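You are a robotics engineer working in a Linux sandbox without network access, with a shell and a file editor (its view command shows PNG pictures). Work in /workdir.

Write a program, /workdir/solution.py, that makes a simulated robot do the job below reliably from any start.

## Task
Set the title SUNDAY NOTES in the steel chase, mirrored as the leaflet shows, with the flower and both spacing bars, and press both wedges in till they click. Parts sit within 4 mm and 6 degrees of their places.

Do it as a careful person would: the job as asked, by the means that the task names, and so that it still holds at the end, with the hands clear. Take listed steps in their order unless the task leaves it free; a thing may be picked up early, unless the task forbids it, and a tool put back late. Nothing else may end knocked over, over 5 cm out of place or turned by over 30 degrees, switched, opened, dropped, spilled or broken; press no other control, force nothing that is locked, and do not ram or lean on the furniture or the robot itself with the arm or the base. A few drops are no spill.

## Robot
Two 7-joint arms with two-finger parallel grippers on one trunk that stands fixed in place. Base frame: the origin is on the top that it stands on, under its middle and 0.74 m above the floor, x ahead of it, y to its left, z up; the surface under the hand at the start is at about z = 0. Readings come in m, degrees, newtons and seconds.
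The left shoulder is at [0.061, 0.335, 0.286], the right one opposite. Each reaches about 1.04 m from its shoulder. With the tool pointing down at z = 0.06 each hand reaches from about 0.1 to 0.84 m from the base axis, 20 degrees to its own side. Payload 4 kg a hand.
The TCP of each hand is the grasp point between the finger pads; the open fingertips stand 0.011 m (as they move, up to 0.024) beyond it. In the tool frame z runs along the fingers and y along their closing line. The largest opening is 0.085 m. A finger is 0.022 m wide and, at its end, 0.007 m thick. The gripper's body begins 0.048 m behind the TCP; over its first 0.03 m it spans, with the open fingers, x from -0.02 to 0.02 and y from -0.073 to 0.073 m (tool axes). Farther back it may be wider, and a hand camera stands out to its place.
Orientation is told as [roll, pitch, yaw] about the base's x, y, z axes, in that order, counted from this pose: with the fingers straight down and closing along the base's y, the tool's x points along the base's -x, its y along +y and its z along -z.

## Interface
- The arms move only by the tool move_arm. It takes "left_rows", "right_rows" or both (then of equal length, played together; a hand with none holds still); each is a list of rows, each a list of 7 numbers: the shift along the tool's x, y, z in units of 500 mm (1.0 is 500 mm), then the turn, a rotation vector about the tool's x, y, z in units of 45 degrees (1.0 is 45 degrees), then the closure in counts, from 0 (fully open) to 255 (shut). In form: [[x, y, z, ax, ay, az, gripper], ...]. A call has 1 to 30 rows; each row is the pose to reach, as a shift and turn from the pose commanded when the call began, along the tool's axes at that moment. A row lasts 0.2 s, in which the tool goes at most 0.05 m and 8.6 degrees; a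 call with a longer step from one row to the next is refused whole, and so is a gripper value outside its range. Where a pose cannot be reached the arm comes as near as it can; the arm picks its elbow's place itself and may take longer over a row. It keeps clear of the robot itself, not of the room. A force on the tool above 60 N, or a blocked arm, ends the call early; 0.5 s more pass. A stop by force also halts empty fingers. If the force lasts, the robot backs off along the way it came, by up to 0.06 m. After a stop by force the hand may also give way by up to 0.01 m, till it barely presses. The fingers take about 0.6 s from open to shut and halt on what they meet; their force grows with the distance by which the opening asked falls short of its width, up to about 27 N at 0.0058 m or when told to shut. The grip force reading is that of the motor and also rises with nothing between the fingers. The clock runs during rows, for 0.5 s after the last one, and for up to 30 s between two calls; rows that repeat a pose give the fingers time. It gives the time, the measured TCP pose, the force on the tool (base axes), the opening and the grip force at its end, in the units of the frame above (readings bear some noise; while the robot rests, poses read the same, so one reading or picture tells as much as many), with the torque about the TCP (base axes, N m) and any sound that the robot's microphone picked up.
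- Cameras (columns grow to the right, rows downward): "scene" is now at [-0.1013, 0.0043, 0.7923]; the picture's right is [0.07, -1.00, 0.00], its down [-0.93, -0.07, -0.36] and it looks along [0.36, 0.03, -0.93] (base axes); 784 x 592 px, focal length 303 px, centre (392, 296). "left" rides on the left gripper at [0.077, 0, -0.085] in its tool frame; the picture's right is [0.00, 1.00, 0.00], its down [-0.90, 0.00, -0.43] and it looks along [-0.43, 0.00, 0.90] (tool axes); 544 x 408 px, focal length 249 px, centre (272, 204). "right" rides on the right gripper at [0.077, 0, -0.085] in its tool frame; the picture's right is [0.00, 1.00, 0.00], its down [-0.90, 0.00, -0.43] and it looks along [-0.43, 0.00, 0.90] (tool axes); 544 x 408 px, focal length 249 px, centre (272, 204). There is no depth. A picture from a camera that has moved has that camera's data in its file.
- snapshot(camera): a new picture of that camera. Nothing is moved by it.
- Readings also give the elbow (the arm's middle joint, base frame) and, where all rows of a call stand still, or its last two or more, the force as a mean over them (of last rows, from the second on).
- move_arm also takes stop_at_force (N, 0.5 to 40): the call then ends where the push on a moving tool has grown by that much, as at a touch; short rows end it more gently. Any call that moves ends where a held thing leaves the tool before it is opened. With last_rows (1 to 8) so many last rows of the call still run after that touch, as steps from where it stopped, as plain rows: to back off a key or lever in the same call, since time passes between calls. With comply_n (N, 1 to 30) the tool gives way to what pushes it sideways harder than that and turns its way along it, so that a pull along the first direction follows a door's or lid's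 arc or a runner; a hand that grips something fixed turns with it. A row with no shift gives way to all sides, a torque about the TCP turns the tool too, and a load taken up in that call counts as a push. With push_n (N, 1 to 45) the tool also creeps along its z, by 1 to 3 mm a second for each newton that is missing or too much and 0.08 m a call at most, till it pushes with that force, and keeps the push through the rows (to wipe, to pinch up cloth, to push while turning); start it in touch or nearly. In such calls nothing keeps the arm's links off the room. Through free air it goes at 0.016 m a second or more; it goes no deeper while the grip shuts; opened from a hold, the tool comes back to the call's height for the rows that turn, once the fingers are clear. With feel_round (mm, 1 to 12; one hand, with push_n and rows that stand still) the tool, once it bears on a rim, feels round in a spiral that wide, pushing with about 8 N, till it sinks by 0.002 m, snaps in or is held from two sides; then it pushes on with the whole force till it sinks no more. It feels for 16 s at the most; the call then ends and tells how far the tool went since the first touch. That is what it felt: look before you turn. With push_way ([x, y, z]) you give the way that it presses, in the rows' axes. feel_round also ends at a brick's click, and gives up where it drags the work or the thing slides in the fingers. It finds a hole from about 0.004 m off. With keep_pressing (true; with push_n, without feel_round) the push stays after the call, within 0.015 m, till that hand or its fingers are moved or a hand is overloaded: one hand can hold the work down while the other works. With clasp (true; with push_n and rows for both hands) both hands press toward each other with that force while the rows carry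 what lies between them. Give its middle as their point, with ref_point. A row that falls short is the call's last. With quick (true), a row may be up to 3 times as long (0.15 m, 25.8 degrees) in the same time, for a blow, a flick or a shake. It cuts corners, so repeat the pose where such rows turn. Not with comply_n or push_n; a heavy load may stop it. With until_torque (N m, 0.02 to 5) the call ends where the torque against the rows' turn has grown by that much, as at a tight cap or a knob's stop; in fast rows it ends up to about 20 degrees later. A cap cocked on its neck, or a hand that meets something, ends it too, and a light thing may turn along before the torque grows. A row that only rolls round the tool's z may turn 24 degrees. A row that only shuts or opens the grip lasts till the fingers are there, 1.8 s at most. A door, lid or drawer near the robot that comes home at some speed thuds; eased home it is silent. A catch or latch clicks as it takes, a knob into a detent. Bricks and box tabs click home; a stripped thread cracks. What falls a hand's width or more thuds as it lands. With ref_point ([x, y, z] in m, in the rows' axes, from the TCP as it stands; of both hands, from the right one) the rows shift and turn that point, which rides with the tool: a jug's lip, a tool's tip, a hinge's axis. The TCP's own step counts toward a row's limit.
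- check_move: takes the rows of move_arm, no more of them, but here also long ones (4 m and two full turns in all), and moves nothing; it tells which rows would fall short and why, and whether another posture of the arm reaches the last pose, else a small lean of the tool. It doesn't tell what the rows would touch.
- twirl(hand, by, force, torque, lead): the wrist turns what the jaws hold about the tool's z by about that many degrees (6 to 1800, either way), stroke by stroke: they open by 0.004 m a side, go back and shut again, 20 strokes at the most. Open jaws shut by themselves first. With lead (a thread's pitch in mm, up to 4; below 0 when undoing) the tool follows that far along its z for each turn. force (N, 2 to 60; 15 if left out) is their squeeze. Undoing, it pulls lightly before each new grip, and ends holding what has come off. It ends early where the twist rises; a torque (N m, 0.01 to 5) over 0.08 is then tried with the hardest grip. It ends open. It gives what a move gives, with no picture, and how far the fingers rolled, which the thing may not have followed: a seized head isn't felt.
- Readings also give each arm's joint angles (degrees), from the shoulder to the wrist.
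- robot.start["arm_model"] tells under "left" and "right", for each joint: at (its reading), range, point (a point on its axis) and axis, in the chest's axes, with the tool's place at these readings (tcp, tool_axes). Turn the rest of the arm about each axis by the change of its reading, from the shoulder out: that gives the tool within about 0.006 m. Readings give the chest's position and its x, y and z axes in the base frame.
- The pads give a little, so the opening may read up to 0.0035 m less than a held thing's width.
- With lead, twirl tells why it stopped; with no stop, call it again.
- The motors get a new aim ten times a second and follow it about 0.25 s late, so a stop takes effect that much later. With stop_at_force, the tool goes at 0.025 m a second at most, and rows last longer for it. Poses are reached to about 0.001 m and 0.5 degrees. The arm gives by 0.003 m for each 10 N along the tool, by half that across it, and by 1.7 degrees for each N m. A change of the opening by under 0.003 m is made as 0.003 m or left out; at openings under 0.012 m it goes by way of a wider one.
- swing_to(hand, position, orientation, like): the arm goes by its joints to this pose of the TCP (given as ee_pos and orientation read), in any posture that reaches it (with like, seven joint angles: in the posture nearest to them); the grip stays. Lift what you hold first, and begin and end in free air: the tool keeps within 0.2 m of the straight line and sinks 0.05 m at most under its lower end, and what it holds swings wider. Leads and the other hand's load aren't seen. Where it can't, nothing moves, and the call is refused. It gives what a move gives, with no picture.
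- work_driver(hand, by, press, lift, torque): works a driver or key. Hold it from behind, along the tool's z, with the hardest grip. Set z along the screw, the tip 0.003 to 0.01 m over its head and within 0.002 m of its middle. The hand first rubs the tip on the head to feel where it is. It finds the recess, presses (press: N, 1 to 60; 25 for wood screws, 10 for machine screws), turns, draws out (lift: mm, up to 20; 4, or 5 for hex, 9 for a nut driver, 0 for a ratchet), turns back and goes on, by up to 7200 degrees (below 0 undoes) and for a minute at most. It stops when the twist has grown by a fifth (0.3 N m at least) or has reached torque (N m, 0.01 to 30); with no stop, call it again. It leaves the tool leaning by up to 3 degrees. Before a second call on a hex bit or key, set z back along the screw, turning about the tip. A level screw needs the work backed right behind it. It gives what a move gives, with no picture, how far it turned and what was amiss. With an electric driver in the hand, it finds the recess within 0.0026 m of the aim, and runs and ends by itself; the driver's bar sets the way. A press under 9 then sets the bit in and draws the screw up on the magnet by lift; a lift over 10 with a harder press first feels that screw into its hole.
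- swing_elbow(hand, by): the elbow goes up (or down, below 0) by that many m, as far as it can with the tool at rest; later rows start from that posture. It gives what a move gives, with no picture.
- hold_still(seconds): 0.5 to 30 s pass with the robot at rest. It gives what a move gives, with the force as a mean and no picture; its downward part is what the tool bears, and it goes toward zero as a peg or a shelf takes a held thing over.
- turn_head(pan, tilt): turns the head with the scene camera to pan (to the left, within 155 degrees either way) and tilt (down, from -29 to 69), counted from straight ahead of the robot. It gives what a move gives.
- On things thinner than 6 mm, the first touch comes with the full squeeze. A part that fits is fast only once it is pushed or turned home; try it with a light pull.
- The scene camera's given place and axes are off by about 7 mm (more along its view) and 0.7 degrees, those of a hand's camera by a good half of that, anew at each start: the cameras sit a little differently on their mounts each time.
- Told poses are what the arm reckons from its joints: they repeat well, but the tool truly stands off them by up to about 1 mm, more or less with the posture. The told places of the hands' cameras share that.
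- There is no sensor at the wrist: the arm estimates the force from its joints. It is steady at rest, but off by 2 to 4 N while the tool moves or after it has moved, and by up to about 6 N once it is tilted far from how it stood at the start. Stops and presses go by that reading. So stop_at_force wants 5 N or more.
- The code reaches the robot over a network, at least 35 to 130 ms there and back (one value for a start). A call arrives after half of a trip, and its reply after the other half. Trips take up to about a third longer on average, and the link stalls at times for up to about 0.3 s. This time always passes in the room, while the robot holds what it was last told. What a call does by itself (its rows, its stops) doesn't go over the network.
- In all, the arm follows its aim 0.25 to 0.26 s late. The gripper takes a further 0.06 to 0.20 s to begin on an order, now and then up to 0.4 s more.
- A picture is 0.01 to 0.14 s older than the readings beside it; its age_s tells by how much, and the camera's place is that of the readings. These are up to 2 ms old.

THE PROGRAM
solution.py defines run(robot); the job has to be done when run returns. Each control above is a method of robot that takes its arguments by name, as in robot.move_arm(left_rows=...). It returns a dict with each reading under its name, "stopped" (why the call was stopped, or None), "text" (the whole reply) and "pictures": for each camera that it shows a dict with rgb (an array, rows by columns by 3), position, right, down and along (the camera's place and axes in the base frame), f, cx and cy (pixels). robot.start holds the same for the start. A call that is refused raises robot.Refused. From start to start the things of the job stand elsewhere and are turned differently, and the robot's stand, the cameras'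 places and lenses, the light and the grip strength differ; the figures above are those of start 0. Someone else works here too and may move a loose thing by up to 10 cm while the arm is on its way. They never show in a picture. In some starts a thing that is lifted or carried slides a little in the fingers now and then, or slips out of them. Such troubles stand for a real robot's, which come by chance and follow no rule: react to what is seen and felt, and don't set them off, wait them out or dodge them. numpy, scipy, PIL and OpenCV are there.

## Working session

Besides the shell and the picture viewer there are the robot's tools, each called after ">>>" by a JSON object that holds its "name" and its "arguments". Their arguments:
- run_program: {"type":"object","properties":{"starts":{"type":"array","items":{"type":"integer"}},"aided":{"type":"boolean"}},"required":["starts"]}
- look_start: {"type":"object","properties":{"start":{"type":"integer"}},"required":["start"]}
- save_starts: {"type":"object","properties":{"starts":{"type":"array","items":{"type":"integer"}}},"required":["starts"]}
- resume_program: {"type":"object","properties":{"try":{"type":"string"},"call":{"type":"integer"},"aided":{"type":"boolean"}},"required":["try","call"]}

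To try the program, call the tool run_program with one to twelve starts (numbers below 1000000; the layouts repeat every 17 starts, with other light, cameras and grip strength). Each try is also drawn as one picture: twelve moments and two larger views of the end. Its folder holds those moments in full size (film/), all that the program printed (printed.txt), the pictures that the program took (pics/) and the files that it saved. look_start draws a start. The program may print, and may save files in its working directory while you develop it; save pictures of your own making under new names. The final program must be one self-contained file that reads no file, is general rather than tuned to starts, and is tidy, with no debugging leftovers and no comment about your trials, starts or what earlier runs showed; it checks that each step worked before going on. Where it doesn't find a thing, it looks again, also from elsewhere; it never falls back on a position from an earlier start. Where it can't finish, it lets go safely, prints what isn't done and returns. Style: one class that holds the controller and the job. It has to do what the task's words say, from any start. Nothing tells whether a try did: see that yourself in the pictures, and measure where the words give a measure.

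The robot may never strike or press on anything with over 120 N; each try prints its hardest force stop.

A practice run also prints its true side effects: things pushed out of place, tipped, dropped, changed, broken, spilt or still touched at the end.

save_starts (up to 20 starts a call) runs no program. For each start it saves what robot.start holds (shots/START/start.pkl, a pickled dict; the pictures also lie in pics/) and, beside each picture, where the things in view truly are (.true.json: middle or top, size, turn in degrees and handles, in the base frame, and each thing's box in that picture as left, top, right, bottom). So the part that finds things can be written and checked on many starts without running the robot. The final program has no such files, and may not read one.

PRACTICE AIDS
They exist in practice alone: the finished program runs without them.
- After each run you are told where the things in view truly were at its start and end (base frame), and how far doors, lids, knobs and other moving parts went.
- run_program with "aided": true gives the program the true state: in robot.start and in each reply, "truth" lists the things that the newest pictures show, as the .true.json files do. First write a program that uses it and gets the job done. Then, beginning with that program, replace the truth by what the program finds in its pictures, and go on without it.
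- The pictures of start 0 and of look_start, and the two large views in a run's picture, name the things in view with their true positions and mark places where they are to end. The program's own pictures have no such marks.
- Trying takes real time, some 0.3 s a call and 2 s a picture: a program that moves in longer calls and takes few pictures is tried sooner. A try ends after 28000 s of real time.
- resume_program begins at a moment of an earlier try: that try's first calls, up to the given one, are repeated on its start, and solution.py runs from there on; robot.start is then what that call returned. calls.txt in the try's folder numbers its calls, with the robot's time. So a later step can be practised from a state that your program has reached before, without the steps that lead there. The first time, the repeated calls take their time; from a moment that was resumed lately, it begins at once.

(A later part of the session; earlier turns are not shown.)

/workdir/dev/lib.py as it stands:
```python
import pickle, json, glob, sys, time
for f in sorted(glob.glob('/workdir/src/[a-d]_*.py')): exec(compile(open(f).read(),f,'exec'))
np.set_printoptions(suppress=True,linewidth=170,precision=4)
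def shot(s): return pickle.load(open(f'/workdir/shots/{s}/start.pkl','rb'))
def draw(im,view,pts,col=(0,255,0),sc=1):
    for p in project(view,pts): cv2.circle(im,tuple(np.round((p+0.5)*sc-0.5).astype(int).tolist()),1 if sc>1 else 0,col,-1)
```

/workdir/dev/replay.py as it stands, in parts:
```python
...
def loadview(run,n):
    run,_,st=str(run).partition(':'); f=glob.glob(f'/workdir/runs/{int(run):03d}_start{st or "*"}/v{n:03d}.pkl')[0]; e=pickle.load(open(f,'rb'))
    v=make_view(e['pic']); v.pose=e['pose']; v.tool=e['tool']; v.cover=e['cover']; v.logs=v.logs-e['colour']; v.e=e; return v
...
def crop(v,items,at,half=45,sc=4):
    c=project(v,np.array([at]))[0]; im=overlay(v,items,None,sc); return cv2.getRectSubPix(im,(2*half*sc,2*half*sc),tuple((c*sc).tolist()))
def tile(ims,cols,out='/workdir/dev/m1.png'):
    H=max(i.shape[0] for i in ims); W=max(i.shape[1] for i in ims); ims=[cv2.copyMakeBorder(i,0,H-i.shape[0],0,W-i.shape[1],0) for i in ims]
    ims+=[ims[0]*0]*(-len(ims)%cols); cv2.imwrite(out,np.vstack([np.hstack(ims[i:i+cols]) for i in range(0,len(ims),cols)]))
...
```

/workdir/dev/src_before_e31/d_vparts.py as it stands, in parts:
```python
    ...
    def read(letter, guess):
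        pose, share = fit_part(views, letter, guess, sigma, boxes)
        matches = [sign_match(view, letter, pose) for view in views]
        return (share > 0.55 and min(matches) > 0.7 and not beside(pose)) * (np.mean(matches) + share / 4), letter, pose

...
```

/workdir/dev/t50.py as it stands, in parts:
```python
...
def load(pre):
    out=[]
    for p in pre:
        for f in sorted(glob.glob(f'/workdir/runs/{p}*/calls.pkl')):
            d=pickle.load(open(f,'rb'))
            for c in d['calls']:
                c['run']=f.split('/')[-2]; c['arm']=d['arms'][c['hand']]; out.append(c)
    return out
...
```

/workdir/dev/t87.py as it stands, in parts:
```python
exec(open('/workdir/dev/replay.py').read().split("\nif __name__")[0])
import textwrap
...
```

```bash
cd /workdir && cat src/d_vparts.py
```

```text
# ---------------------------------------------------------------- finding parts

FACE = 0.001 * grid(np.arange(-6, 7, 2), np.arange(-10, 11, 2), [10.7])


def colour_of(kind):
    return {'bar': 'blue', 'wedge': 'red'}.get(kind, 'wood')


@cache
def body(kind):
    """Corners of a part; those of a block without its raised sign."""
    half = HALF_SIZES[kind]
    top, bottom = (rectangle(-half, half, side * half[2]) for side in (1, -1))
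    if kind == 'wedge':
        return np.concatenate([top, bottom + (0, 0, CHAMFER[2]), bottom - np.sign(bottom) * (*CHAMFER[:2], 0)])
    return np.concatenate([top - (0, 0, RELIEF * (kind != 'bar')), bottom])


@cache
def sign_of(kind):
    """A block's sign: points and directions along its outline, and the block's face at 10 and 1 pixels a millimetre."""
    loops = [np.array([point.split(',') for point in loop.split()], int) for loop in OUTLINES[kind].split('/')]
    face = np.full((10 * WIDTHS[kind], 320), 255, np.uint8)
    cv2.fillPoly(face, [loop[:, ::-1] + (160, 5 * WIDTHS[kind]) for loop in loops], 0)
    small = cv2.resize(np.float32(face), None, fx=0.1, fy=0.1, interpolation=cv2.INTER_AREA)
    corners = [np.c_[1e-4 * loop, np.full(len(loop), HALF_SIZES[kind][2])] for loop in loops]
    sides = [side for loop in corners for side in zip(loop, np.roll(loop, -1, 0)) if norm(side[1] - side[0]) > 0.0012]
    points, ways = along(sides, 0.0015)
    return Record(outline=loops[0], points=points, ways=ways, face=face, small=cv2.GaussianBlur(small, (3, 3), 0))


def part_edges(kind):
    """A part as a model for fit_edges: its outline, and its sign if that faces the camera."""
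    def model(view, pose):
        points, ways = around(silhouette(view, pose, body(kind)), 0.004 if kind == 'bar' else 0.002)
        ends = (kind == 'bar') & (np.abs(ways[:, 0]) < 0.5)
        edges = [(colour_of(kind), points[~ends], ways[~ends]), ('navy', points[ends], ways[ends])]
        eye = (inv(pose) @ view.pose)[:3, 3]
        if kind in OUTLINES and unit(eye)[2] > 0.4:
            points, ways = sign_of(kind).points, sign_of(kind).ways
            facing = (np.cross(ways, (0, 0, 1)) * (eye - points)).sum(1) > 0
            edges.append(('red' if kind == '*' else 'dark', points - np.outer(facing, (0, 0, RELIEF)), ways))
        return edges
    return model


def looseness(pose, rise, tilt):
    """How far a resting part may stray along and about its own axes."""
    upright = np.abs(pose[2, :3]) > 0.7
    return np.concatenate([np.where(upright, rise, 0.006), np.where(upright, 0.3, tilt)])


def fit_part(views, kind, pose, sigma, boxes=(), starts=((0, 0, 0),), pivot=np.eye(4)):
    """A part's pose from its edges and the share of them that fit, the best of some shifted first guesses."""
    reach = max(3, round(0.003 * views[0].f / norm(views[0].pose[:3, 3] - pose[:3, 3])))
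    fits = [fit_edges(views, part_edges(kind), shift(*start) @ pose, sigma, (reach, 3, 2, 2), boxes, pose, pivot)
            for start in starts]
    return max(fits, key=lambda fit: round(fit[1], 1))


def levelled(kind, pose):
    """The pose without tilts that are too small to tell."""
    least = {'bar': 0.003, 'wedge': 0.002 if abs(pose[2, 2]) < 0.96 else 0.01}.get(kind, 0.0013)
    up = np.where(np.abs(pose[2, :3]) * HALF_SIZES[kind] < least, 0, pose[2, :3])
    return pose @ frame(Rotation.align_vectors([pose[2, :3]], [up])[0].as_matrix())


def settled(views, kind, pose, boxes):
    """A resting part's pose from several views, and the share of its edges that fit."""
    pose = fit_part(views, kind, pose, looseness(pose, 0.004, 0.15), boxes)[0]
    return fit_part(views, kind, levelled(kind, pose), looseness(pose, 0.004, 1e-4), boxes)


def resting(kind, rot, place):
    """The pose of a part that lies on the table or on a board, turned as given."""
    return frame(rot[..., :3, :3], (place[0], place[1], BOARD / 2 + np.abs(rot[2, :3]) @ HALF_SIZES[kind]))


def read_sign(view, place, top=0.024):
    """The likeliest kinds and poses of a block that stands upright near a place."""
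    patch = 0.001 * grid(np.arange(-32, 33), np.arange(-35, 36), [0])
    poses = shift(place[0], place[1], top) @ turn('z', np.arange(0, 360, 10))
    images = np.float32(sample(tone(view, 'light'), project(view, mapped(poses, patch)))).reshape(-1, 65, 71)
    guesses = []
    for kind in OUTLINES:
        face = sign_of(kind).small
        scores = np.array([cv2.matchTemplate(image, face, cv2.TM_CCOEFF_NORMED) for image in images])
        scores = scores[:18] if kind in REVERSIBLE else scores
        for _ in range(3):
            yaw, *corner = np.unravel_index(scores.argmax(), scores.shape)
            middle = 0.001 * (corner + (np.array(face.shape) - (65, 71)) / 2)
            guesses.append((scores.max(), kind, poses[yaw] @ shift(*middle, -0.0105)))
            scores[np.arange(yaw - 3, yaw + 4) % len(scores)] = 0
    guesses.sort(key=lambda guess: -guess[0])
    return [(kind, pose) for score, kind, pose in guesses[:5] if score > max(0.4, guesses[0][0] - 0.12)]


def sign_match(view, kind, pose):
    """The correlation between a picture and the look of a block's face."""
    half = HALF_SIZES[kind]
    points = grid(*[np.arange(0.0004 - size, size - 0.0003, 0.0004) for size in half[:2]], [half[2] - RELIEF])
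    points = points[visible(view, mapped(pose, points))]
    if len(points) < 1000:
        return 0.0
    rays = (inv(pose) @ view.pose)[:3, 3] - points
    places = points + half + np.multiply.outer(np.linspace(0, RELIEF, 4), rays / np.maximum(rays[:, 2:], 1e-3))
    expected = sample(sign_of(kind).face, 1e4 * places[..., 1::-1]).min(0)
    return np.nan_to_num(np.corrcoef(expected, sample(tone(view, 'light'), project(view, mapped(pose, points))))[0, 1])


def uprightness(view, pose, boxes):
    """About 1 if an S stands as posed, -1 if it is turned by half, and 0 if too little of it shows.

    Its lower bowl is slightly fuller than the upper one, so each edge that shows against the block's own wood is
    compared with the one opposite it. Lengths are in tenths of a millimetre here.
    """
    sign, half, misses, clear = sign_of('S'), HALF_SIZES['S'], [], True
    for twin in pose @ turn('z', [180, 0]):
        name, points, ways = part_edges('S')(view, twin)[-1]
        if name != 'dark':
            return 0.0
        pixels, normals, strength = find_edges(view, twin, name, points, ways, 2)
        misses.append(((project(view, mapped(twin, points)) - pixels) * normals).sum(1))
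        rays = (inv(twin) @ view.pose)[:3, 3] - points
        backdrop = points - rays * (points[:, 2:] - half[2] + RELIEF) / rays[:, 2:]
        clear &= visible(view, mapped(twin, points), boxes) & (strength > 0.1)
        clear &= (np.abs(backdrop) < half - 0.0012).all(1)
    depths = [cv2.pointPolygonTest(np.float32(-sign.outline), point[:2], True) for point in 1e4 * sign.points]
    excess = 1e4 * np.subtract(*misses)[clear] * norm(view.pose[:3, 3] - pose[:3, 3]) / view.f
    causes, weights = np.c_[depths, normals][clear], 1
    for _ in range(4):
        amounts = np.linalg.solve(causes.T * weights @ causes + np.diag([15, 0.1, 0.1]), causes.T * weights @ excess)
        weights = 1 / (1 + ((excess - causes @ amounts) / 3) ** 2)
    return amounts[0]


def righted(views, kind, pose, boxes):
    """A part's pose, with a half turn if it is an S that stands the other way round."""
    return pose @ turn('z', 180 * (kind == 'S' and sum(uprightness(view, pose, boxes) for view in views) < 0))


def upside_down(view, kind, pose, boxes):
    """Whether an S or an N clearly fits a picture better with a half turn; an N differs by one serif only."""
    if kind != 'N':
        return kind == 'S' and uprightness(view, pose, boxes) < -0.5
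    fits = [fit_part([view], kind, guess, looseness(guess, 0.002, 0.03), boxes) for guess in pose @ turn('z', [0, 180])]
    merit, rival = (sign_match(view, kind, fit) + share / 4 for fit, share in fits)
    return rival > merit + 0.008


def in_sight(view, kind, pose, boxes=()):
    """The share of a part that a view would show, and none if it looks at it too flatly."""
    points = mapped(pose, grid(np.linspace(-1, 1, 5), (-1, 0, 1), (-1, 1)) * HALF_SIZES[kind])
    return visible(view, points, boxes).mean() * (unit(view.pose[:3, 3] - pose[:3, 3])[2] > 0.55)


def shadow(chart, kind, pose):
    """The polygon that a part covers on a chart, in its cells."""
    places = ground(chart.view, project(chart.view, mapped(pose, body(kind))), CHART_HEIGHT)
    return cv2.convexHull(np.float32(mapped(inv(chart.pose), places)[:, 1::-1] / CHART_CELL))[:, 0]


def slid(chart, kind, poses):
    """Slides a part from each of some poses to where it covers most votes nearby: their sums, and the new poses."""
    reach = 65 if kind == 'bar' else 26
    middle = shadow(chart, kind, poses[0]).mean(0)
    window = cv2.getRectSubPix(chart.votes[kind], (2 * reach + 1, 2 * reach + 1), middle.tolist())
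    scores, slides = [], []
    for pose in poses:
        corners = shadow(chart, kind, pose)
        low = np.floor(corners.min(0))
        stamp = np.zeros(np.minimum(corners.max(0) - low + 2, 2 * reach).astype(int)[::-1], np.float32)
        cv2.fillConvexPoly(stamp, np.int32(np.round(16 * (corners - low))), 1, shift=4)
        _, score, _, corner = cv2.minMaxLoc(cv2.matchTemplate(window, stamp, cv2.TM_CCORR))
        scores.append(score)
        slides.append(chart.pose[:3, :2] @ (corner + middle - reach - low)[::-1] * CHART_CELL)
    return np.array(scores), frame(at=np.array(slides)) @ poses


def resting_poses(kind, place):
    """The ways in which a part may lie on the table at a place."""
    yaws = turn('z', np.arange(0, 180, 4 if kind == 'bar' else 10))
    return np.array([resting(kind, yaw @ turn(*side), place) for side in RESTING_SIDES[kind] for yaw in yaws])


def match_outline(chart, kind, place):
    """The likeliest resting poses of a part whose colour shows near a place."""
    scores, poses = slid(chart, kind, resting_poses(kind, place))
    chosen = []
    for index in np.argsort(-scores):
        known = any(near(pose, twin, np.inf, 45) for pose in chosen for twin in turn('z', [0, 180]) @ poses[index])
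        if scores.max() - scores[index] <= 0.4 * abs(scores.max()) and not known:
            chosen.append(poses[index])
    return chosen


def inkiness(view, pose, points, boxes=()):
    """How much some points of a block look like its sign rather than like wood or the table."""
    points = mapped(pose, points)
    pixels = project(view, points[visible(view, points, boxes)])
    dark, wood, red = (sample(tone(view, name), pixels) for name in ('dark', 'wood', 'red'))
    return np.mean(((dark > 0.3) & (wood < 0.1)) | (red > 0.6)) if len(pixels) > 10 else 0.15


def face_ink(view, pose):
    """How much the side of a block that is taken for its face looks like it."""
    return inkiness(view, pose, FACE, [(pose @ shift(z=-0.002), HALF_SIZES['block'] - (0, 0, 0.002), 0)])


def overlap(view, kind, pose, boxes, alike):
    """How well a part's outline and the patch of its colour cover each other, from 0 to 1.

    Signs count for neither, nor does what boxes hide of the part, nor the colour of things alike around it.
    """
    corners = project(view, mapped(pose, silhouette(view, pose, body(kind))))
    scale = view.f / norm(view.pose[:3, 3] - pose[:3, 3])
    pixels = corners.mean(0) + scale * grid(*[np.linspace(-1, 1, 70)] * 2) * (HALF_SIZES[kind].max() + 0.019)
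    outward = unit(np.roll(corners, -1, 0) - corners)[:, ::-1] * (-1, 1)
    beyond = ((pixels[:, None] - corners) * outward).sum(-1).max(1) / scale
    eye, floor = view.pose[:3, 3], ground(view, pixels, BOARD)
    surface = eye + (floor - eye) * crossing(view, floor, (pose, HALF_SIZES[kind], 0))[0][:, None]
    counted = np.where(beyond < 0, visible(view, surface, boxes), (beyond < 0.009) & visible(view, floor, alike))
    colour, dark, red = (sample(tone(view, name), pixels) for name in (colour_of(kind), 'dark', 'red'))
    counted &= (red < 0.55) | (kind == 'wedge')
    coloured = counted & (colour > (0.35 if kind == 'block' else 0.55) * np.percentile(colour[beyond < 0], 80))
    inside = counted & (beyond < 0) & (coloured | (dark < 0.3) | (kind != 'block'))
    return (inside & coloured).sum() / max(1, (inside | coloured).sum())


def judged(view, kind, pose, boxes):
    """A guess at a part, fitted to a view: its pose, whether it fits and is sure, and how good the view was."""
    pose, share = fit_part([view], kind, pose, looseness(pose, 0.002, 0.02 if kind == 'wedge' else 0.1), boxes)
    pose = righted([view], kind, pose, boxes)
    match = sign_match(view, kind, pose) if kind in OUTLINES else share
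    sight = view.pose[:3, 3] - pose[:3, 3]
    part = Record(kind=kind, pose=levelled(kind, pose), fits=share > 0.55 and match > 0.7, merit=match + share / 4,
                  quality=view.f / norm(sight) * unit(sight)[2] ** 2)
    part.merit += 0.15 * (kind == 'bar' and face_up(part))
    part.merit -= (kind == 'wedge') * (0.15 * (pose[2, 2] < -0.7) + 0.08 * (abs(pose[2, 1]) > 0.7))
    if kind == 'block':
        ink, cover = face_ink(view, pose), overlap(view, kind, pose, boxes, boxes)
        part.merit += ink - 8 * max(0, 0.88 - cover) - 3 * np.sort(np.abs(pose[2, :3]))[1]
        part.quality *= 0.8 + ink
        part.fits = share > 0.5 and cover > 0.85 and part.quality > CLOSE_LOOK \
            and inkiness(view, frame(at=pose[:3, 3]), FACE * (1, 0.6, 1)) < 0.2
    part.sure = part.fits and in_sight(view, kind, pose, boxes) > 0.85
    return part


def identify(chart, kind, place, boxes):
    """The part that rests near a place."""
    view = chart.view
    if view.f / norm(view.pose[:3, 3] - place) < LEAST_SCALE:
        return Record(kind=kind, pose=match_outline(chart, kind, place)[0], sure=False, quality=0)
    if kind == 'block':
        fits = [fit for fit in (judged(view, *guess, boxes) for guess in read_sign(view, place)) if fit.fits]
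        if fits:
            return max(fits, key=lambda fit: fit.merit)
    poses = match_outline(chart, kind, place)
    if kind != 'bar':
        poses += [pose @ turn('x', 180) for pose in poses if abs(pose[2, 2]) < 0.5]
    return max((judged(view, kind, pose, boxes) for pose in poses), key=lambda fit: fit.merit)


def leaning_poses(kind, place):
    """The ways in which a part may lean on something at a place."""
    if kind == 'bar':
        yaw, pitch, roll = grid(np.arange(0, 180, 4), np.arange(-15, 16, 7.5), np.arange(0, 180, 30)).T
        return shift(*place) @ turn('z', yaw) @ turn('y', pitch) @ turn('x', roll)
    yaw, roll = grid(np.arange(0, 180, 10), np.arange(0, 180, 15)).T
    return np.concatenate([shift(*place) @ turn('z', yaw) @ turn('x', roll) @ turn(axis, 90) for axis in 'xyz'])


def match_leaning(charts, kind, place):
    """The likeliest leaning poses of a part near a place, each set where the views' rays to it meet."""
    scores, poses = map(np.array, zip(*(slid(chart, kind, leaning_poses(kind, place)) for chart in charts)))
    scores, eyes, chosen = scores.sum(0), np.array([chart.view.pose[:3, 3] for chart in charts]), []
    for _ in range(6):
        best = poses[:, scores.argmax()]
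        rays = unit(best[:, :3, 3] - eyes)
        across = np.eye(3) - rays[:, :, None] * rays[:, None]
        chosen.append(frame(best[0, :3, :3], np.linalg.solve(across.sum(0), np.einsum('vij,vj', across, eyes))))
        scores[np.abs((poses[0, :, :3, :3] * best[0, :3, :3]).sum(1)).min(1) > 0.92] = -np.inf
    return chosen


def tumbled(charts, kind, place, boxes):
    """The kind and pose of a part near a place from several views, however it lies; the pose is None if none fits."""
    views, sigma = [chart.view for chart in charts], np.array([0.005] * 3 + [0.2] * 3)

    def beside(pose):
        return max(0, gap(np.array([(*place[:2], pose[2, 3])]), 0.002, [(pose, HALF_SIZES[kind], 0)]))

    def rated(guess):
        pose, share = fit_part(views, kind, guess, sigma, boxes)
        cover = np.mean([overlap(view, kind, pose, boxes, charts[0].alike[kind]) for view in views])
        sunk = max(0, -0.003 - corners_of(kind, pose)[:, 2].min())
        return (share + 2 * cover) / 3 - 20 * (sunk + beside(pose)) + 0.03 * (np.abs(pose[2, :3]).max() > 0.98), pose

    def read(letter, guess):
        pose, share = fit_part(views, letter, guess, sigma, boxes)
        matches = [sign_match(view, letter, pose) for view in views]
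        return (share > 0.55 and min(matches) > 0.7 and not beside(pose)) * (np.mean(matches) + share / 4), letter, pose

    guesses = [*match_outline(charts[0], kind, place), *match_leaning(charts, kind, place)]
    flips = turn('x', [0, 180] if kind == 'wedge' else [0])
    merit, pose = max((rated(guess @ flip) for guess in guesses for flip in flips), key=lambda fit: fit[0])
    if kind == 'block':
        signs = [read(*guess) for guess in read_sign(views[0], pose[:3, 3], max(0.024, pose[2, 3] + 0.0105))]
        match, letter, upright = max(signs, key=lambda sign: sign[0], default=(0, None, None))
        if match:
            return letter, levelled(letter, righted(views, letter, upright, boxes))
        pose = max((rated(guess)[1] for guess in pose @ turn('y', [0, 90, 180, 270])),
                   key=lambda pose: max(face_ink(view, pose) for view in views) + pose[2, 2] / 50)
    if kind == 'bar' and pose[2, 2] < 0:
        pose = pose @ turn('x', 180)
    return kind, levelled(kind, pose) if merit > 0.7 else None


def blobs(mask):
    """The connected pieces of a mask, largest first, each as the indices of its cells."""
    _, labels, stats, _ = cv2.connectedComponentsWithStats(mask)
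    cells = np.argwhere(labels)
    order = 1 + np.argsort(-stats[1:, cv2.CC_STAT_AREA])
    return [cells[labels[tuple(cells.T)] == label] for label in order[:40]]


def colour_masks(chart, seen):
    """Which cells of a chart show a block, a wedge or a bar."""
    pixels = np.float32(project(chart.view, chart.places))
    wood, red, blue, dark = (cv2.remap(tone(chart.view, name), pixels, None, cv2.INTER_LINEAR)
                             for name in ('wood', 'red', 'blue', 'dark'))
    tinted, reddish = seen & (red < 0.55) & (wood > 1.4 * red), np.uint8(seen & (red > 0.55))
    plain = tinted & (wood > np.maximum(0.22, 0.25 * dark))
    near_wood = cv2.dilate(np.uint8(plain & (chart.votes['block'] > 0)), np.ones((15, 15)))
    wooden = near_wood * (tinted & (wood > 0.12)) | plain
    for cells in blobs(reddish):
        if len(cells) * CHART_CELL ** 2 < FLOWER_AREA:
            wooden[tuple(cells.T)], reddish[tuple(cells.T)] = 1, 0
    wooden = cv2.morphologyEx(wooden, cv2.MORPH_CLOSE, cv2.getStructuringElement(cv2.MORPH_ELLIPSE, (9, 9)))
    wooden = cv2.morphologyEx(wooden, cv2.MORPH_OPEN, np.ones((5, 5)))
    for cells in blobs(wooden):
        if cells.min() < 10 or (wooden.shape - cells).min() < 10:
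            wooden[tuple(cells.T)] = 0
    return {'wedge': reddish, 'block': wooden, 'bar': np.uint8(seen & (blue > 0.65))}


def make_chart(view, chase, boxes, known):
    """A view laid out on the table. For each kind of part, a cell votes 1 if it has its colour, else -1.

    Cells do not vote if they are hidden, or show a known thing that may look alike.
    """
    pose = chase @ shift(*TABLE[0], CHART_HEIGHT)
    axes = [np.arange(0, high - low, CHART_CELL) for low, high in zip(*TABLE)]
    places = mapped(pose, grid(*axes, [0])).reshape(len(axes[0]), -1, 3)
    marks = [(chase @ shift(*np.mean(mark, 0), RIM), (*np.ptp(mark, axis=0) / 2, 0), 0.003) for mark in RED_MARKS]
    coarse = places[1::3, 1::3]
    seen = visible(view, coarse, boxes) & (unit(view.pose[:3, 3] - coarse)[..., 2] > 0.4)
    seen, unmarked = (cv2.erode(cv2.resize(np.uint8(mask), places.shape[1::-1], interpolation=cv2.INTER_NEAREST), None)
                      for mask in (seen, seen & visible(view, coarse, marks)))
    votes = {'wedge': np.float32(unmarked), 'block': np.float32(unmarked), 'bar': np.float32(seen)}
    chart = Record(view=view, pose=pose, places=places, votes=votes, alike={'wedge': marks, 'block': [], 'bar': []})
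    for part in known:
        kinds = {'*': ['block', 'wedge'], 'wedge': ['block', 'wedge'], 'bar': ['bar']}.get(part.kind, ['block'])
        strike(chart, part, kinds, 0)
        for kind in kinds:
            chart.alike[kind] += boxes_of([part])
    for kind, mask in colour_masks(chart, seen > 0).items():
        votes[kind] *= 2.0 * mask - 1
    return chart


def strike(chart, part, kinds, vote):
    """Sets the votes of the cells that a part covers."""
    corners = np.int32(np.round(shadow(chart, part.kind, part.pose)))
    for kind in kinds:
        cv2.fillConvexPoly(chart.votes[kind], corners, vote)
        cv2.polylines(chart.votes[kind], [corners], True, vote, 3)


def find_parts(view, chase, boxes, known=()):
    """All parts that show on the table, except in or behind some boxes; known parts are left out too."""
    chart, parts = make_chart(view, chase, boxes, known), []
    for kind, votes in chart.votes.items():
        for _ in range(20):
            cells = next(iter(blobs(np.uint8(votes > 0))), [])
            if len(cells) * CHART_CELL ** 2 < LEAST_AREA[kind]:
                break
            cell = cells[norm(cells - cells.mean(0), axis=1).argmin()]
            parts.append(identify(chart, kind, chart.places[tuple(cell)], [*boxes, *boxes_of(known)]))
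            strike(chart, parts[-1], chart.votes, -1)
            cv2.circle(votes, cell[::-1].tolist(), 4, -1, -1)
    return parts
```

```bash
cd /workdir && cat dev/replay.py dev/trace.py | head -220; sed -n 1,60p dev/mont.py
```

```text
exec(open('/workdir/dev/lib.py').read())
def loadview(run,n):
    run,_,st=str(run).partition(':'); f=glob.glob(f'/workdir/runs/{int(run):03d}_start{st or "*"}/v{n:03d}.pkl')[0]; e=pickle.load(open(f,'rb'))
    v=make_view(e['pic']); v.pose=e['pose']; v.tool=e['tool']; v.cover=e['cover']; v.logs=v.logs-e['colour']; v.e=e; return v
def overlay(v,items=(),chase=None,sc=1):
    im=cv2.resize(v.e['pic']['rgb'][...,::-1].copy(),None,fx=sc,fy=sc,interpolation=cv2.INTER_CUBIC)
    for kind,pose in items:
        for n,p,w in part_edges(kind)(v,pose):
            q=mapped(pose,p); s=visible(v,q); draw(im,v,q[s],(0,255,0),sc); draw(im,v,q[~s],(255,0,255),sc)
    if chase is not None:
        for n,p,w in chase_edges(v,chase): draw(im,v,mapped(chase,p),(0,255,255),sc)
    return im
def crop(v,items,at,half=45,sc=4):
    c=project(v,np.array([at]))[0]; im=overlay(v,items,None,sc); return cv2.getRectSubPix(im,(2*half*sc,2*half*sc),tuple((c*sc).tolist()))
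def tile(ims,cols,out='/workdir/dev/m1.png'):
    H=max(i.shape[0] for i in ims); W=max(i.shape[1] for i in ims); ims=[cv2.copyMakeBorder(i,0,H-i.shape[0],0,W-i.shape[1],0) for i in ims]
    ims+=[ims[0]*0]*(-len(ims)%cols); cv2.imwrite(out,np.vstack([np.hstack(ims[i:i+cols]) for i in range(0,len(ims),cols)]))
if __name__=='__main__' and sys.argv[0].endswith('replay.py'):
    run=sys.argv[1]; ims=[]
    for n in sys.argv[2:]:
        v=loadview(run,int(n)); items=[(p.kind,p.pose) for p in v.e['parts']]
        l=v.e['load'].get(v.e['camera'])
        if l: items.append((l.kind,v.tool@l.pose))
        im=overlay(v,items,v.e['chase']); cv2.putText(im,'v'+n,(3,14),0,0.5,(0,255,255)); ims.append(im)
    tile(ims,min(3,len(ims)))
import pickle, time, traceback, os
np.set_printoptions(suppress=True,linewidth=200,precision=1)
TN={'letter %s block'%k.lower():k for k in WIDTHS}; TN.update({'flower block':'*','spacing bar':'bar','locking wedge':'wedge'})
LOG=open('trace.txt','w')
def log(*a): print(*a,file=LOG,flush=True)
LAST=[0]; FITS=[]
def fit_part(*a,_f=fit_part,**k):
    LAST[0]=_f(*a,**k); FITS.append(LAST[0]); return LAST[0]
class Dev(Typesetter):
    n=0; views=[]; clicks=0
    def t(self): return '%4.0f'%self.state['time_s']
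    def call(self,name,**k):
        r=super().call(name,**k)
        extra={key:v for key,v in self.state.items() if 'hear' in key}
        if 'push_n' in k: h=[x for x in HANDS if x+'_rows' in k][0]; log(self.t(),'   push',k.get('push_n'),'z %.1f'%(1e3*self.state[h+'_ee_pos'][2]),np.array(self.state[h+'_force']),'lean %.0f'%np.degrees(np.arccos(min(1,-self.tool(h)[2,2]))))
        if r or extra: log(self.t(),'   !',name,(r or '')[:70],extra or '')
        self.clicks+='snap' in str(extra)
        for key in extra: del self.state[key]
        return r
    def view(self,camera,picture=None):
        v=super().view(camera,picture)
        if picture is None: self.n+=1; picture=self.state['pictures'][camera]
        v.n=self.n
        pickle.dump(dict(pic=picture,pose=v.pose,tool=getattr(v,'tool',None),cover=v.cover,colour=self.colours[camera],chase=self.chase,leaflet=self.leaflet,seated=self.seated,parts=self.parts,load=self.load,camera=camera),open('v%03d.pkl'%self.n,'wb'))
        return v
    def rel(self,pose): return (inv(self.chase)@pose)[:3,3]*1e3
    def notice(self,view):
        super().notice(view); log(self.t(),'  v%d:'%view.n,' '.join(p.kind+('' if p.sure else '?') for p in self.parts))
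    def examine(self,part):
        log(self.t(),'examine',part.kind,self.rel(part.pose),part.looks); super().examine(part)
    def puzzle_out(self,part,view):
        n=self.n; a=(part.kind,part.pose.copy()); c=time.process_time(); super().puzzle_out(part,view); tr=self.truth(view.camera,part)
        pickle.dump(dict(views=list(range(n,self.n+1)),kind=a[0],pose=a[1],known=[p for p in self.parts if p.sure and p is not part],truth=tr),open('p%03d.pkl'%n,'wb'))
        log(self.t(),'  PUZZLE v%d-%d'%(n,self.n),a[0],'->',part.kind,part.quality==ALL_ROUND,self.rel(part.pose),np.round(part.pose[2,:3],2).tolist(),'tilt %.0f'%np.degrees(np.arccos(part.pose[2,2].clip(-1,1))),tr and ('true',TN[tr['name']],self.rel(shift(*tr['centre'])),round(tr['tilt'])),'cpu %.0f'%(time.process_time()-c))
    def truth(self,camera,part):
        t=[x for x in self.state.get('truth') or [] if x['name'] in TN and colour_of(TN[x['name']])==colour_of(part.kind)]
        return min(t,key=lambda x:norm(x['centre']-part.pose[:3,3]),default=None)
    def swing(self,hand,stops):
        t=self.state['time_s']; super().swing(hand,stops); log(self.t(),'  swing','LOADED' if self.load[hand] else '',hand,'%.0f s'%(self.state['time_s']-t))
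    def take(self,part,hold):
        g=hold.pose@hold.grasp.pose
        log(self.t(),'take',part.kind,hold.hand,self.rel(part.pose),hold.purpose.upper(),'lean %.0f cost %.1f'%(np.degrees(np.arccos(min(1,-g[2,2]))),hold.cost))
        r=super().take(part,hold)
        log(self.t(),'  taken',r,'v%d'%self.n,part.pose[:3,3]*1e3,'tilt %.1f'%np.degrees(np.arccos(min(1,np.abs(part.pose[2,:3]).max()))),'width %.1f'%(1e3*self.state[hold.hand+'_grip_width'])); return r
    def drag(self,part,hold):
        a=self.rel(part.pose); super().drag(part,hold); self.state={**self.state,**self.robot.snapshot(camera=hold.hand)}; tr=self.truth(hold.hand,part)
        log(self.t(),'DRAG',part.kind,hold.hand,a,'->',self.rel(part.pose),'true',tr and (self.rel(shift(*tr['centre'])),tr['tilt']))
    def put_aside(self,hand,*a):
        super().put_aside(hand,*a); log(self.t(),'  put aside',self.rel(self.parts[-1].pose))
    def measure_load(self,hand,view):
        a=self.load[hand].pose; super().measure_load(hand,view); o=offset(a,self.load[hand].pose); log(self.t(),'  v%d load moved'%view.n,o[:3]*1e3,np.degrees(o[3:]))
    def fit_chase(self,view,pose,*b):
        r=super().fit_chase(view,pose,*b); o=offset(pose,r); log(self.t(),'  v%d chase'%view.n,o[:3]*1e3,'%.2f'%np.degrees(o[5])); return r
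    def move(self,hand,corners,*a,**k):
        r=super().move(hand,corners,*a,**k); l=self.load[hand]
        if r and 'short' in r: log('     short:',offset(corners[-1],self.tool(hand))[:3]*1e3,self.joints(hand),np.array(self.state[hand+'_force']),[(k,str(v)[:150]) for k,v in self.state.items() if k not in self.robot.start and not any(w in k for w in ('taken','allow','mean','stopped in'))])
        if l and k.get('stop_at_force')==15 and l.kind in ('bar','wedge'):
            o=offset(self.chase@SLOTS[self.seated][1],self.tool(hand)@l.pose); log(self.t(),'    at',o[:3]*1e3,np.degrees(o[3:]),'force',np.array(self.state[hand+'_force'])@self.chase[:3,:3])
        return r
    def let_go(self,hand,spare):
        f=np.array(self.state[hand+'_force']); p=super().let_go(hand,spare); o=offset(self.chase@SLOTS[self.seated][1],p.pose)
        if norm(o[:3])<0.02: log(self.t(),'  let go',o[:3]*1e3,np.degrees(o[3:]),'force',f@self.chase[:3,:3])
        return p
    def inspect(self):
        self.quiet=[]; n=self.seated; super().inspect(); q=np.array(self.quiet or [[0]*4]); self.quiet=None
        log(self.t(),'inspect v%d'%self.n,n,'->',self.seated,self.astray,'worst mm %.1f yaw %.1f'%tuple(q[:,:2].max(0)),'share %.2f match %.2f'%tuple(q[:,2:].min(0)))
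    def feel(self,hand,seat,goal):
        r=super().feel(hand,seat,goal); log(self.t(),'    felt',r[:3,3]*1e3,'%.2f'%yaw_of(r),'force',np.array(self.state[hand+'_force'])@self.chase[:3,:3]); return r
    quiet=None
    def sits(self,view,index):
        kind,slot=SLOTS[index]; FITS.clear(); r=super().sits(view,index); p,s=FITS[0] if FITS else LAST[0]
        if kind not in OUTLINES:
            if self.quiet is None or (kind=='bar' and not r): log(self.t(),'  v%d sits'%view.n,kind,r)
            return r
        if self.quiet is not None: o=offset(self.chase@slot,p); self.quiet.append((1e3*norm(o[:3]),abs(np.degrees(o[5])),s,sign_match(view,kind,p))); return r
        o=offset(self.chase@slot,p); log(self.t(),'  v%d sits'%view.n,kind,r,o[:3]*1e3,np.degrees(o[3:]),round(s,2),'%.2f'%sign_match(view,kind,p) if kind in OUTLINES else ''); return r
    def attempt(self,step,*a):
        def s(*a):
            try: step(*a)
            except Exception:
                log(self.t(),'TROUBLE',traceback.format_exc().splitlines()[-1][:90],[l.split()[-1] for l in traceback.format_exc().splitlines() if l.startswith('  File')][1:]); raise
        return super().attempt(s,*a)
DEV=Dev
def run(robot):
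    d=DEV(robot)
    try: d.work()
    except Exception: log(traceback.format_exc()); print(traceback.format_exc()[-600:])
    T=robot.snapshot(camera='scene').get('truth') or []; E=[]
    for k,s in SLOTS[:d.seated]:
        P=d.chase@s; c=[t for t in T if TN.get(t['name'])==k]
        if c:
            t=min(c,key=lambda t:norm(t['centre']-P[:3,3])); sym=180 if k in REVERSIBLE else 360
            E.append((1e3*norm(t['centre']-P[:3,3]),abs((t['yaw']-yaw_of(P)+sym/2)%sym-sym/2),t['tilt']))
    print('truth of',len(E),'worst mm/yaw/tilt',np.max(E,0) if E else '','clicks',d.clicks)
    print('seated',d.seated,'time',d.t(),'pictures',d.n,'cpu %.0f'%time.process_time())
import sys,cv2,numpy as np,glob
run=sys.argv[1]; tiles=[]
for n in sys.argv[2:]:
    f=glob.glob(f'/workdir/runs/{run}/pics/{n}*.png')[0]
    im=cv2.imread(f)
    if 'scene' in f: im=cv2.resize(im[240:510,212:572],(544,408),interpolation=cv2.INTER_CUBIC)
    im=np.clip(im*(120/np.median(im)),0,255).astype(np.uint8)
    cv2.putText(im,f.split('/')[-1],(5,22),0,0.7,(0,255,255),2); tiles.append(im)
while len(tiles)%3: tiles.append(tiles[0]*0)
cv2.imwrite('/workdir/dev/m1.png',np.vstack([np.hstack(tiles[i:i+3]) for i in range(0,len(tiles),3)]))
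```

```bash
cd /workdir && awk '$1+0>=1716 && $1+0<=2100' runs/079_start42002/trace.txt | grep -v ' v[0-9]*: ' | grep -v swing | cut -c1-200 | head -70
```

```text
1716   PUZZLE v209-212 block -> block True [211.3   2.2  14.8] [1.0, 0.0, -0.0] tilt 90 ('true', 'D', array([210.3,   0.1,  15.3]), 90) cpu 6
1733 take block right [211.3   2.2  14.8] ROLL lean 35 cost 1.5
1742   taken True v214 [ 306.7 -160.3   14.8] tilt 0.0 width 31.9
1752   put aside [210.    0.   16.5]
1752 examine block [210.    0.   16.5] 0
1766   PUZZLE v215-218 block -> block True [207.6   1.6  16.2] [-1.0, -0.0, 0.0] tilt 90 ('true', 'D', array([208.3,   0.1,  16.3]), 180) cpu 6
1781 take block right [207.6   1.6  16.2] ROLL lean 35 cost 1.4
1790   taken True v220 [ 307.9 -156.9   17.1] tilt 0.0 width 31.9
1800   put aside [210.    0.   16.5]
1800 examine block [210.    0.   16.5] 0
1813   PUZZLE v221-224 block -> block True [210.7   1.9  14.9] [1.0, 0.0, -0.0] tilt 90 ('true', 'D', array([209.3,   0.1,  15.3]), 90) cpu 6
1830 take block right [210.7   1.9  14.9] ROLL lean 35 cost 1.5
1839   taken True v226 [ 307.3 -160.1   15.4] tilt 0.0 width 31.9
1850   put aside [210.    0.   16.5]
1850 examine block [210.    0.   16.5] 0
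1864   PUZZLE v227-230 block -> block True [208.9   0.5  16.6] [-1.0, 0.0, -0.0] tilt 90 ('true', 'D', array([209.3,  -0.9,  16.3]), 180) cpu 6
1878 take block right [208.9   0.5  16.6] ROLL lean 35 cost 1.4
1887   taken True v232 [ 306.9 -158.2   16.9] tilt 0.0 width 31.9
1897   put aside [210.    0.   16.5]
1897 examine block [210.    0.   16.5] 0
1910   PUZZLE v233-236 block -> block True [209.4  -1.2  15. ] [-1.0, -0.0, 0.0] tilt 90 ('true', 'D', array([209.2,  -1.9,  15.3]), 90) cpu 6
1934 take block left [209.4  -1.2  15. ] ROLL lean 35 cost 2.8
1942   taken True v238 [ 304.5 -159.7   16.2] tilt 7.3 width 31.9
1952   put aside [  -0.  -140.    11.5]
1952 examine block [  -0.  -140.    11.5] 0
1960 take D left [   0.7 -138.5   10.8] SET lean 0 cost 1.6
1967   taken True v241 [166.8  48.8  10.5] tilt 0.0 width 31.9
1972   v242 load moved [-0.6  0.1  0.8] [ 0.2  0.8 -0.1]
1972   v242 chase [-0.1 -0.9 -0.2] -0.01
1980   let go [-0.9  0.4  0.1] [-0.1 -0.  -0.1] force [-0.3 -1.8  1.6]
1981   v243 sits D True [ 0.5  0.1 -0.4] [-0.  -0.4 -0.3] 0.98 0.89
1985 take A left [-247.9  149.    11.5] SET lean 0 cost 0.5
1992   taken True v245 [453.7 296.8  12.1] tilt 0.0 width 31.9
1998 DROP A by wedge [('A', [-13.0, 110.0, 11.0], 0), ('wedge', [-38.0, 180.0, 8.0], 90)]
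2000 examine A [-17.4 168.6  13.3] 0
2010 take A left [-12.4 110.7  11.4] SET lean 0 cost 0.3
2019   taken True v248 [416.2  61.1  12.4] tilt 0.0 width 31.9
2022   v249 load moved [-0.6  0.1 -0.1] [ 0.1  0.2 -0.1]
2022   v249 chase [ 0.3 -0.9  0.1] -0.08
2030   let go [-0.6  0.1  0.7] [-0.3  0.3 -0.1] force [ 0.4 -0.4  0.4]
2031   v250 sits A True [ 0.   0.  -0.2] [-0.2  0.5  0.3] 0.97 0.89
2036 take Y left [ 271.4 -171.4   11.5] SET lean 0 cost 0.8
2043   taken True v252 [ 133.5 -222.    11.9] tilt 0.0 width 31.9
2049   v253 load moved [-0.3  0.  -0.3] [ 0.1  0.1 -0.1]
2049   v253 chase [ 0.1 -0.5 -0.1] -0.02
2057   let go [-0.6 -0.2  1.2] [-0.   0.3  0.2] force [-0.1 -0.1  1.2]
2058   v254 sits Y True [-0.1 -0.7 -0.4] [ 0.1 -0.1  0.4] 0.95 0.90
2063   v255 chase [-0.1 -0.6  0.3] 0.07
2063 inspect v255 6 -> 6 [] worst mm 1.7 yaw 0.5 share 0.86 match 0.85
2063 examine bar [105.8 139.4   8.8] 0
2074   PUZZLE v256-259 bar -> bar True [105.6 140.6   6.4] [-0.0, 0.0, 1.0] tilt 0 ('true', 'bar', array([105.3, 140.1,   6. ]), 0) cpu 5
2083 take bar left [105.6 140.6   6.4] SET lean 0 cost 1.1
2090   taken True v261 [445.9 -55.9   6.9] tilt 0.0 width 18.1
2093   v262 load moved [-0.3 -0.2  0.7] [-0.  -0.4 -0.1]
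2093   v262 chase [-0.1 -0.3 -0. ] 0.18
2095     at [-4.2 -7.6 25.4] [0.2 0.1 0.1] force [1.6 1.4 1. ]
2096     at [-4.2 -7.2 15.6] [-0.   0.1  0.1] force [1.3 2.6 1.7]
2097     at [-4.3 -1.5 15.6] [-0.  -0.   0.1] force [2.6 1.  0.7]
2099     felt [-4.  -0.1 15.4] -0.14 force [ 1.9 -4.3  2.3]
2100     at [-4.1 -0.1 15.5] [ 0.1  0.1 -0. ] force [2.7 0.3 0.2]
```

```bash
cd /workdir && cat > dev/t90.py <<'EOF'
import sys
sys.argv=[sys.argv[0]]
exec(open('/workdir/dev/replay.py').read())
ims=[]
for n0 in (77,83,233):
    p=pickle.load(open(f'/workdir/runs/079_start42002/p{n0:03d}.pkl','rb'))
    for n in p['views']:
        v=loadview('79:42002',n)
        ims.append(crop(v,[],p['truth']['centre'],half=36,sc=4))
        cv2.putText(ims[-1],'v%d'%n,(3,14),0,0.5,(0,255,255))
    print(n0,p['truth'])
tile(ims,4)
EOF
python dev/t90.py
```

```text
77 {'name': 'letter d block', 'centre': [0.305, -0.159, 0.016], 'size': [0.022, 0.032, 0.023], 'yaw': -50.0, 'tilt': 90, 'foot_top_z': [0.005, 0.027]}
83 {'name': 'letter d block', 'centre': [0.305, -0.161, 0.017], 'size': [0.022, 0.032, 0.023], 'yaw': -120.0, 'tilt': 180, 'foot_top_z': [0.005, 0.028]}
233 {'name': 'letter d block', 'centre': [0.304, -0.159, 0.016], 'size': [0.022, 0.032, 0.023], 'yaw': -50.0, 'tilt': 90, 'foot_top_z': [0.005, 0.027]}
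```

View /workdir/dev/m1.png

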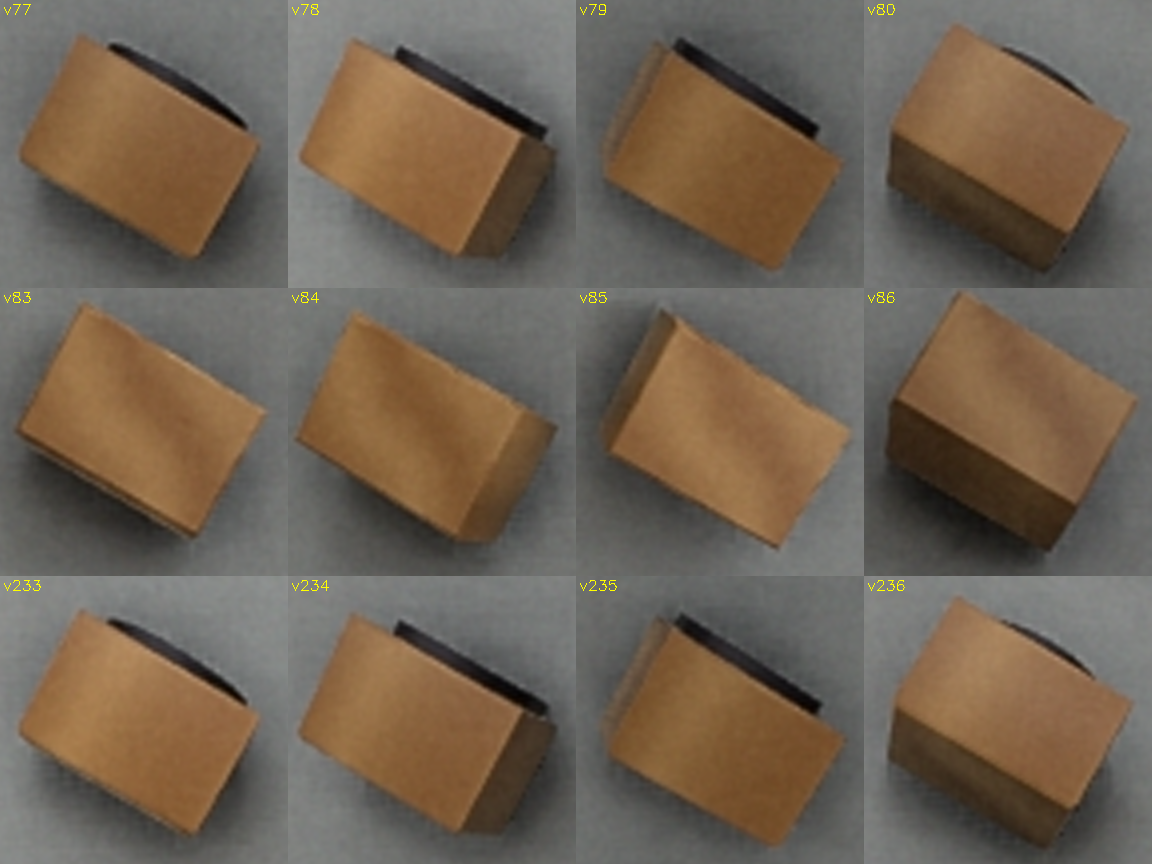

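```bash
cd /workdir && cat dev/lib.py | head -40; cat src/d_vision.py | sed -n 1,120p
```

```text
import pickle, json, glob, sys, time
for f in sorted(glob.glob('/workdir/src/[a-d]_*.py')): exec(compile(open(f).read(),f,'exec'))
np.set_printoptions(suppress=True,linewidth=170,precision=4)
def shot(s): return pickle.load(open(f'/workdir/shots/{s}/start.pkl','rb'))
def draw(im,view,pts,col=(0,255,0),sc=1):
    for p in project(view,pts): cv2.circle(im,tuple(np.round((p+0.5)*sc-0.5).astype(int).tolist()),1 if sc>1 else 0,col,-1)


# ---------------------------------------------------------------- pictures

PROBES = nudge(1e-5 * np.eye(6))
WEAKEST_EDGE = 0.025


def make_view(picture):
    """A picture as logarithms of its colours, with its camera's pose and lens."""
    rot = Rotation.from_matrix(np.transpose([picture['right'], picture['down'], picture['along']])).as_matrix()
    logs = np.log(cv2.GaussianBlur(picture['rgb'].astype(np.float32), (0, 0), 0.7) + 5)
    return Record(pose=frame(rot, picture['position']), f=picture['f'], logs=logs, cover=[], tones={},
                  centre=np.array([picture['cx'], picture['cy']]) - 0.5, size=np.array(logs.shape[1::-1]))


def tone(view, name):
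    if name not in view.tones:
        view.tones[name] = view.logs @ np.float32(TONES[name])
    return view.tones[name]


def project(view, points):
    local = (points - view.pose[:3, 3]) @ view.pose[:3, :3]
    return local[..., :2] / np.maximum(local[..., 2:], 1e-3) * view.f + view.centre


def ground(view, pixels, height):
    """Where the rays through some pixels come down to a given height."""
    flat = (np.asarray(pixels) - view.centre) / view.f
    rays = flat @ view.pose[:3, :2].T + view.pose[:3, 2]
    return view.pose[:3, 3] + rays * (height - view.pose[2, 3]) / np.minimum(rays[..., 2:], -1e-3)


def sample(image, pixels):
    return map_coordinates(image, [pixels[..., 1], pixels[..., 0]], order=1, mode='nearest')


def crossing(view, points, box):
    """At which shares of their way the rays to some points enter and leave a box."""
    (pose, half, rounding), eye = box, view.pose[:3, 3]
    start, ray = (eye - pose[:3, 3]) @ pose[:3, :3], (points - eye) @ pose[:3, :3] + 1e-12
    middle, width = -start / ray, np.add(half, rounding) / np.abs(ray)
    return (middle - width).max(-1), (middle + width).min(-1)


def visible(view, points, boxes=()):
    """Which points lie in the picture, hidden neither by the robot nor by one of the boxes."""
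    pixels = project(view, points)
    seen = ((pixels > 2) & (pixels < view.size - 3)).all(-1)
    for box in [*view.cover, *boxes]:
        enter, leave = crossing(view, points, box)
        hidden = seen & (enter < leave) & (enter < 0.995) & (leave > 0)
        if box[2] > 0.03:
            shares = np.linspace(enter[hidden], leave[hidden], 7, axis=-1).clip(0, 1)[..., None]
            hidden[hidden] = gap(shares * points[hidden][:, None] + (1 - shares) * view.pose[:3, 3], 0.002, [box]) < 0
        seen &= ~hidden
    return seen


def table_colour(view, points, boxes=()):
    """The commonest colour at some points of the table."""
    pixels = np.round(project(view, points[visible(view, points, boxes)])).astype(int)
    logs = view.logs[pixels[:, 1], pixels[:, 0]]
    hues = logs - logs.mean(1, keepdims=True)
    alike = norm(hues[:, None] - hues[::max(1, len(hues) // 100)], axis=2) < 0.05
    return np.median(logs[alike[:, alike.sum(0).argmax()]], 0)


def rectangle(low, high, height=0.0):
    return np.array([(low[0], low[1], height), (high[0], low[1], height),
                     (high[0], high[1], height), (low[0], high[1], height)])


def along(segments, spacing, margin=0.1):
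    """Points and directions along line segments."""
    points, ways = [], []
    for start, end in segments:
        count = max(1, int(round(norm(end - start) / spacing)))
        points.append(start + np.outer(margin + (1 - 2 * margin) * (np.arange(count) + 0.5) / count, end - start))
        ways.append(np.tile(unit(end - start), (count, 1)))
    return np.concatenate(points), np.concatenate(ways)


def around(corners, spacing):
    """Points and directions along a closed polygon."""
    return along(zip(corners, np.roll(corners, -1, 0)), spacing)


def silhouette(view, pose, corners):
    """The corners of a convex body that bound it in a view, counter-clockwise as seen."""
    pixels = project(view, mapped(pose, corners)).astype(np.float32)
    return corners[cv2.convexHull(pixels, clockwise=True, returnPoints=False)[:, 0]]


def find_edges(view, pose, name, points, ways, reach):
    """For model points, the nearby picture edges where a tone is higher on the left: pixels, normals, strengths."""
    pixels = project(view, mapped(pose, points))
    tangents = unit(project(view, mapped(pose, points + 1e-4 * ways)) - pixels)
    normals = tangents[:, ::-1] * (1, -1)
    steps = np.arange(-reach - 1.5, reach + 1.51, 0.5)
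    lines = pixels[:, None] + normals[:, None] * steps[:, None]
    strip = np.float32(lines[:, :, None] + tangents[:, None, None] * [[-1], [0], [1]]).reshape(len(lines), -1, 2)
    logs = cv2.remap(view.logs, strip, None, cv2.INTER_LINEAR, borderMode=cv2.BORDER_REPLICATE)
    logs = logs.reshape(len(lines), -1, 3, 3).mean(2)
    profile, rows = logs @ TONES[name], np.arange(len(lines))[:, None]
    slope = profile[:, 2:] - profile[:, :-2]
    rough = (slope * (1 - 0.3 * (steps[1:-1] / reach) ** 2))[:, 2:-2].argmax(1)[:, None] + 2
    colours = np.exp(logs)
    change = colours[:, 2:] - colours[:, :-2]
    steepness = (change * change[rows, rough]).sum(-1)
    best = rough - 2 + steepness[rows, np.clip(rough + np.arange(-2, 3), 1, slope.shape[1] - 2)].argmax(1)[:, None]
    before, peak, after = steepness[rows, np.clip(best + np.arange(-1, 2), 0, slope.shape[1] - 1)].T
    fine = np.clip(0.25 * (before - after) / np.minimum(before - 2 * peak + after, -1e-9), -0.5, 0.5)
    return pixels + normals * (steps[best[:, 0] + 1] + fine)[:, None], normals, slope[rows, rough][:, 0]


def fit_edges(views, model, pose, sigma, reaches, boxes=(), prior=None, pivot=np.eye(4)):
    """Moves a model till its edges lie on those in the pictures.
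```

```bash
cd /workdir && grep -l "p[0-9]*\.pkl\|p\*\.pkl\|p%03d" dev/t*.py | head; ls runs/*/p[0-9]*.pkl 2>/dev/null | wc -l; ls runs/*/p[0-9]*.pkl | sed 's#/p[0-9]*.pkl##' | sort | uniq -c | awk '{printf "%s:%s ", $2, $1}' | sed 's#runs/##g' | fold -w 200
```

```text
dev/t1.py
dev/t26.py
dev/t3.py
dev/t63.py
dev/trace.py
1050
024_start18:17 024_start20:28 024_start22:18 024_start24:13 024_start31:22 024_start33:13 025_start19:7 025_start21:27 025_start23:17 025_start25:14 025_start26:15 025_start28:1 025_start29:16 025_sta
rt33:15 026_start28:4 026_start30:2 026_start32:5 026_start34:4 026_start35:4 026_start36:2 026_start37:3 026_start38:3 026_start39:8 026_start40:14 026_start41:4 026_start42:4 029_start21:6 030_start
43:5 030_start44:2 030_start45:5 030_start46:6 030_start47:3 030_start48:6 030_start49:5 030_start50:5 030_start51:4 030_start57:7 030_start58:7 030_start60:5 031_start50:12 032_start50:25 033_start50
:17 034_start61:3 034_start62:4 034_start63:6 034_start64:4 034_start65:5 034_start66:9 034_start67:7 034_start68:5 034_start69:3 034_start70:2 034_start71:3 034_start72:2 039_start73:2 039_start75:2 
040_start73:1 040_start75:3 040_start76:1 041_start73:5 041_start74:7 041_start75:6 041_start76:6 041_start77:7 041_start78:2 041_start79:4 041_start80:5 041_start81:2 041_start82:6 041_start83:5 041_
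start84:4 042_start85:6 042_start86:2 042_start87:2 042_start88:3 042_start89:2 042_start90:5 042_start91:7 042_start92:7 042_start93:4 042_start94:5 042_start95:4 042_start96:4 043_start92:2 046_star
t106:2 046_start107:5 046_start109:4 046_start116:6 046_start124:5 046_start126:4 047_start123:2 047_start133:5 047_start140:2 047_start141:8 047_start143:5 047_start150:7 047_start160:8 047_start177:
7 048_start178:4 048_start179:5 048_start180:2 048_start181:4 048_start182:6 048_start183:3 048_start185:5 048_start186:5 048_start187:7 048_start188:3 048_start189:2 048_start190:4 051_start1015:5 05
1_start2048:4 053_start191:17 053_start192:7 053_start193:7 053_start194:6 053_start195:6 053_start196:6 058_start191:2 058_start197:2 058_start198:4 058_start199:5 058_start260:7 058_start261:7 058_s
tart262:4 058_start263:4 058_start264:6 058_start265:2 058_start266:5 058_start269:6 060_start272:5 060_start274:2 060_start275:5 060_start276:2 060_start277:5 060_start279:4 060_start280:6 060_start2
84:5 060_start285:2 060_start286:6 060_start287:5 060_start288:4 067_start8470:7 068_start31854:2 072_start39:5 072_start40007:6 072_start41004:5 072_start41005:2 072_start41010:7 072_start41013:5 075
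_start40026:4 075_start90210:5 078_start860427:8 079_start42001:14 079_start42002:55 079_start42003:13 079_start42004:14 079_start42005:25 079_start42006:16 
```

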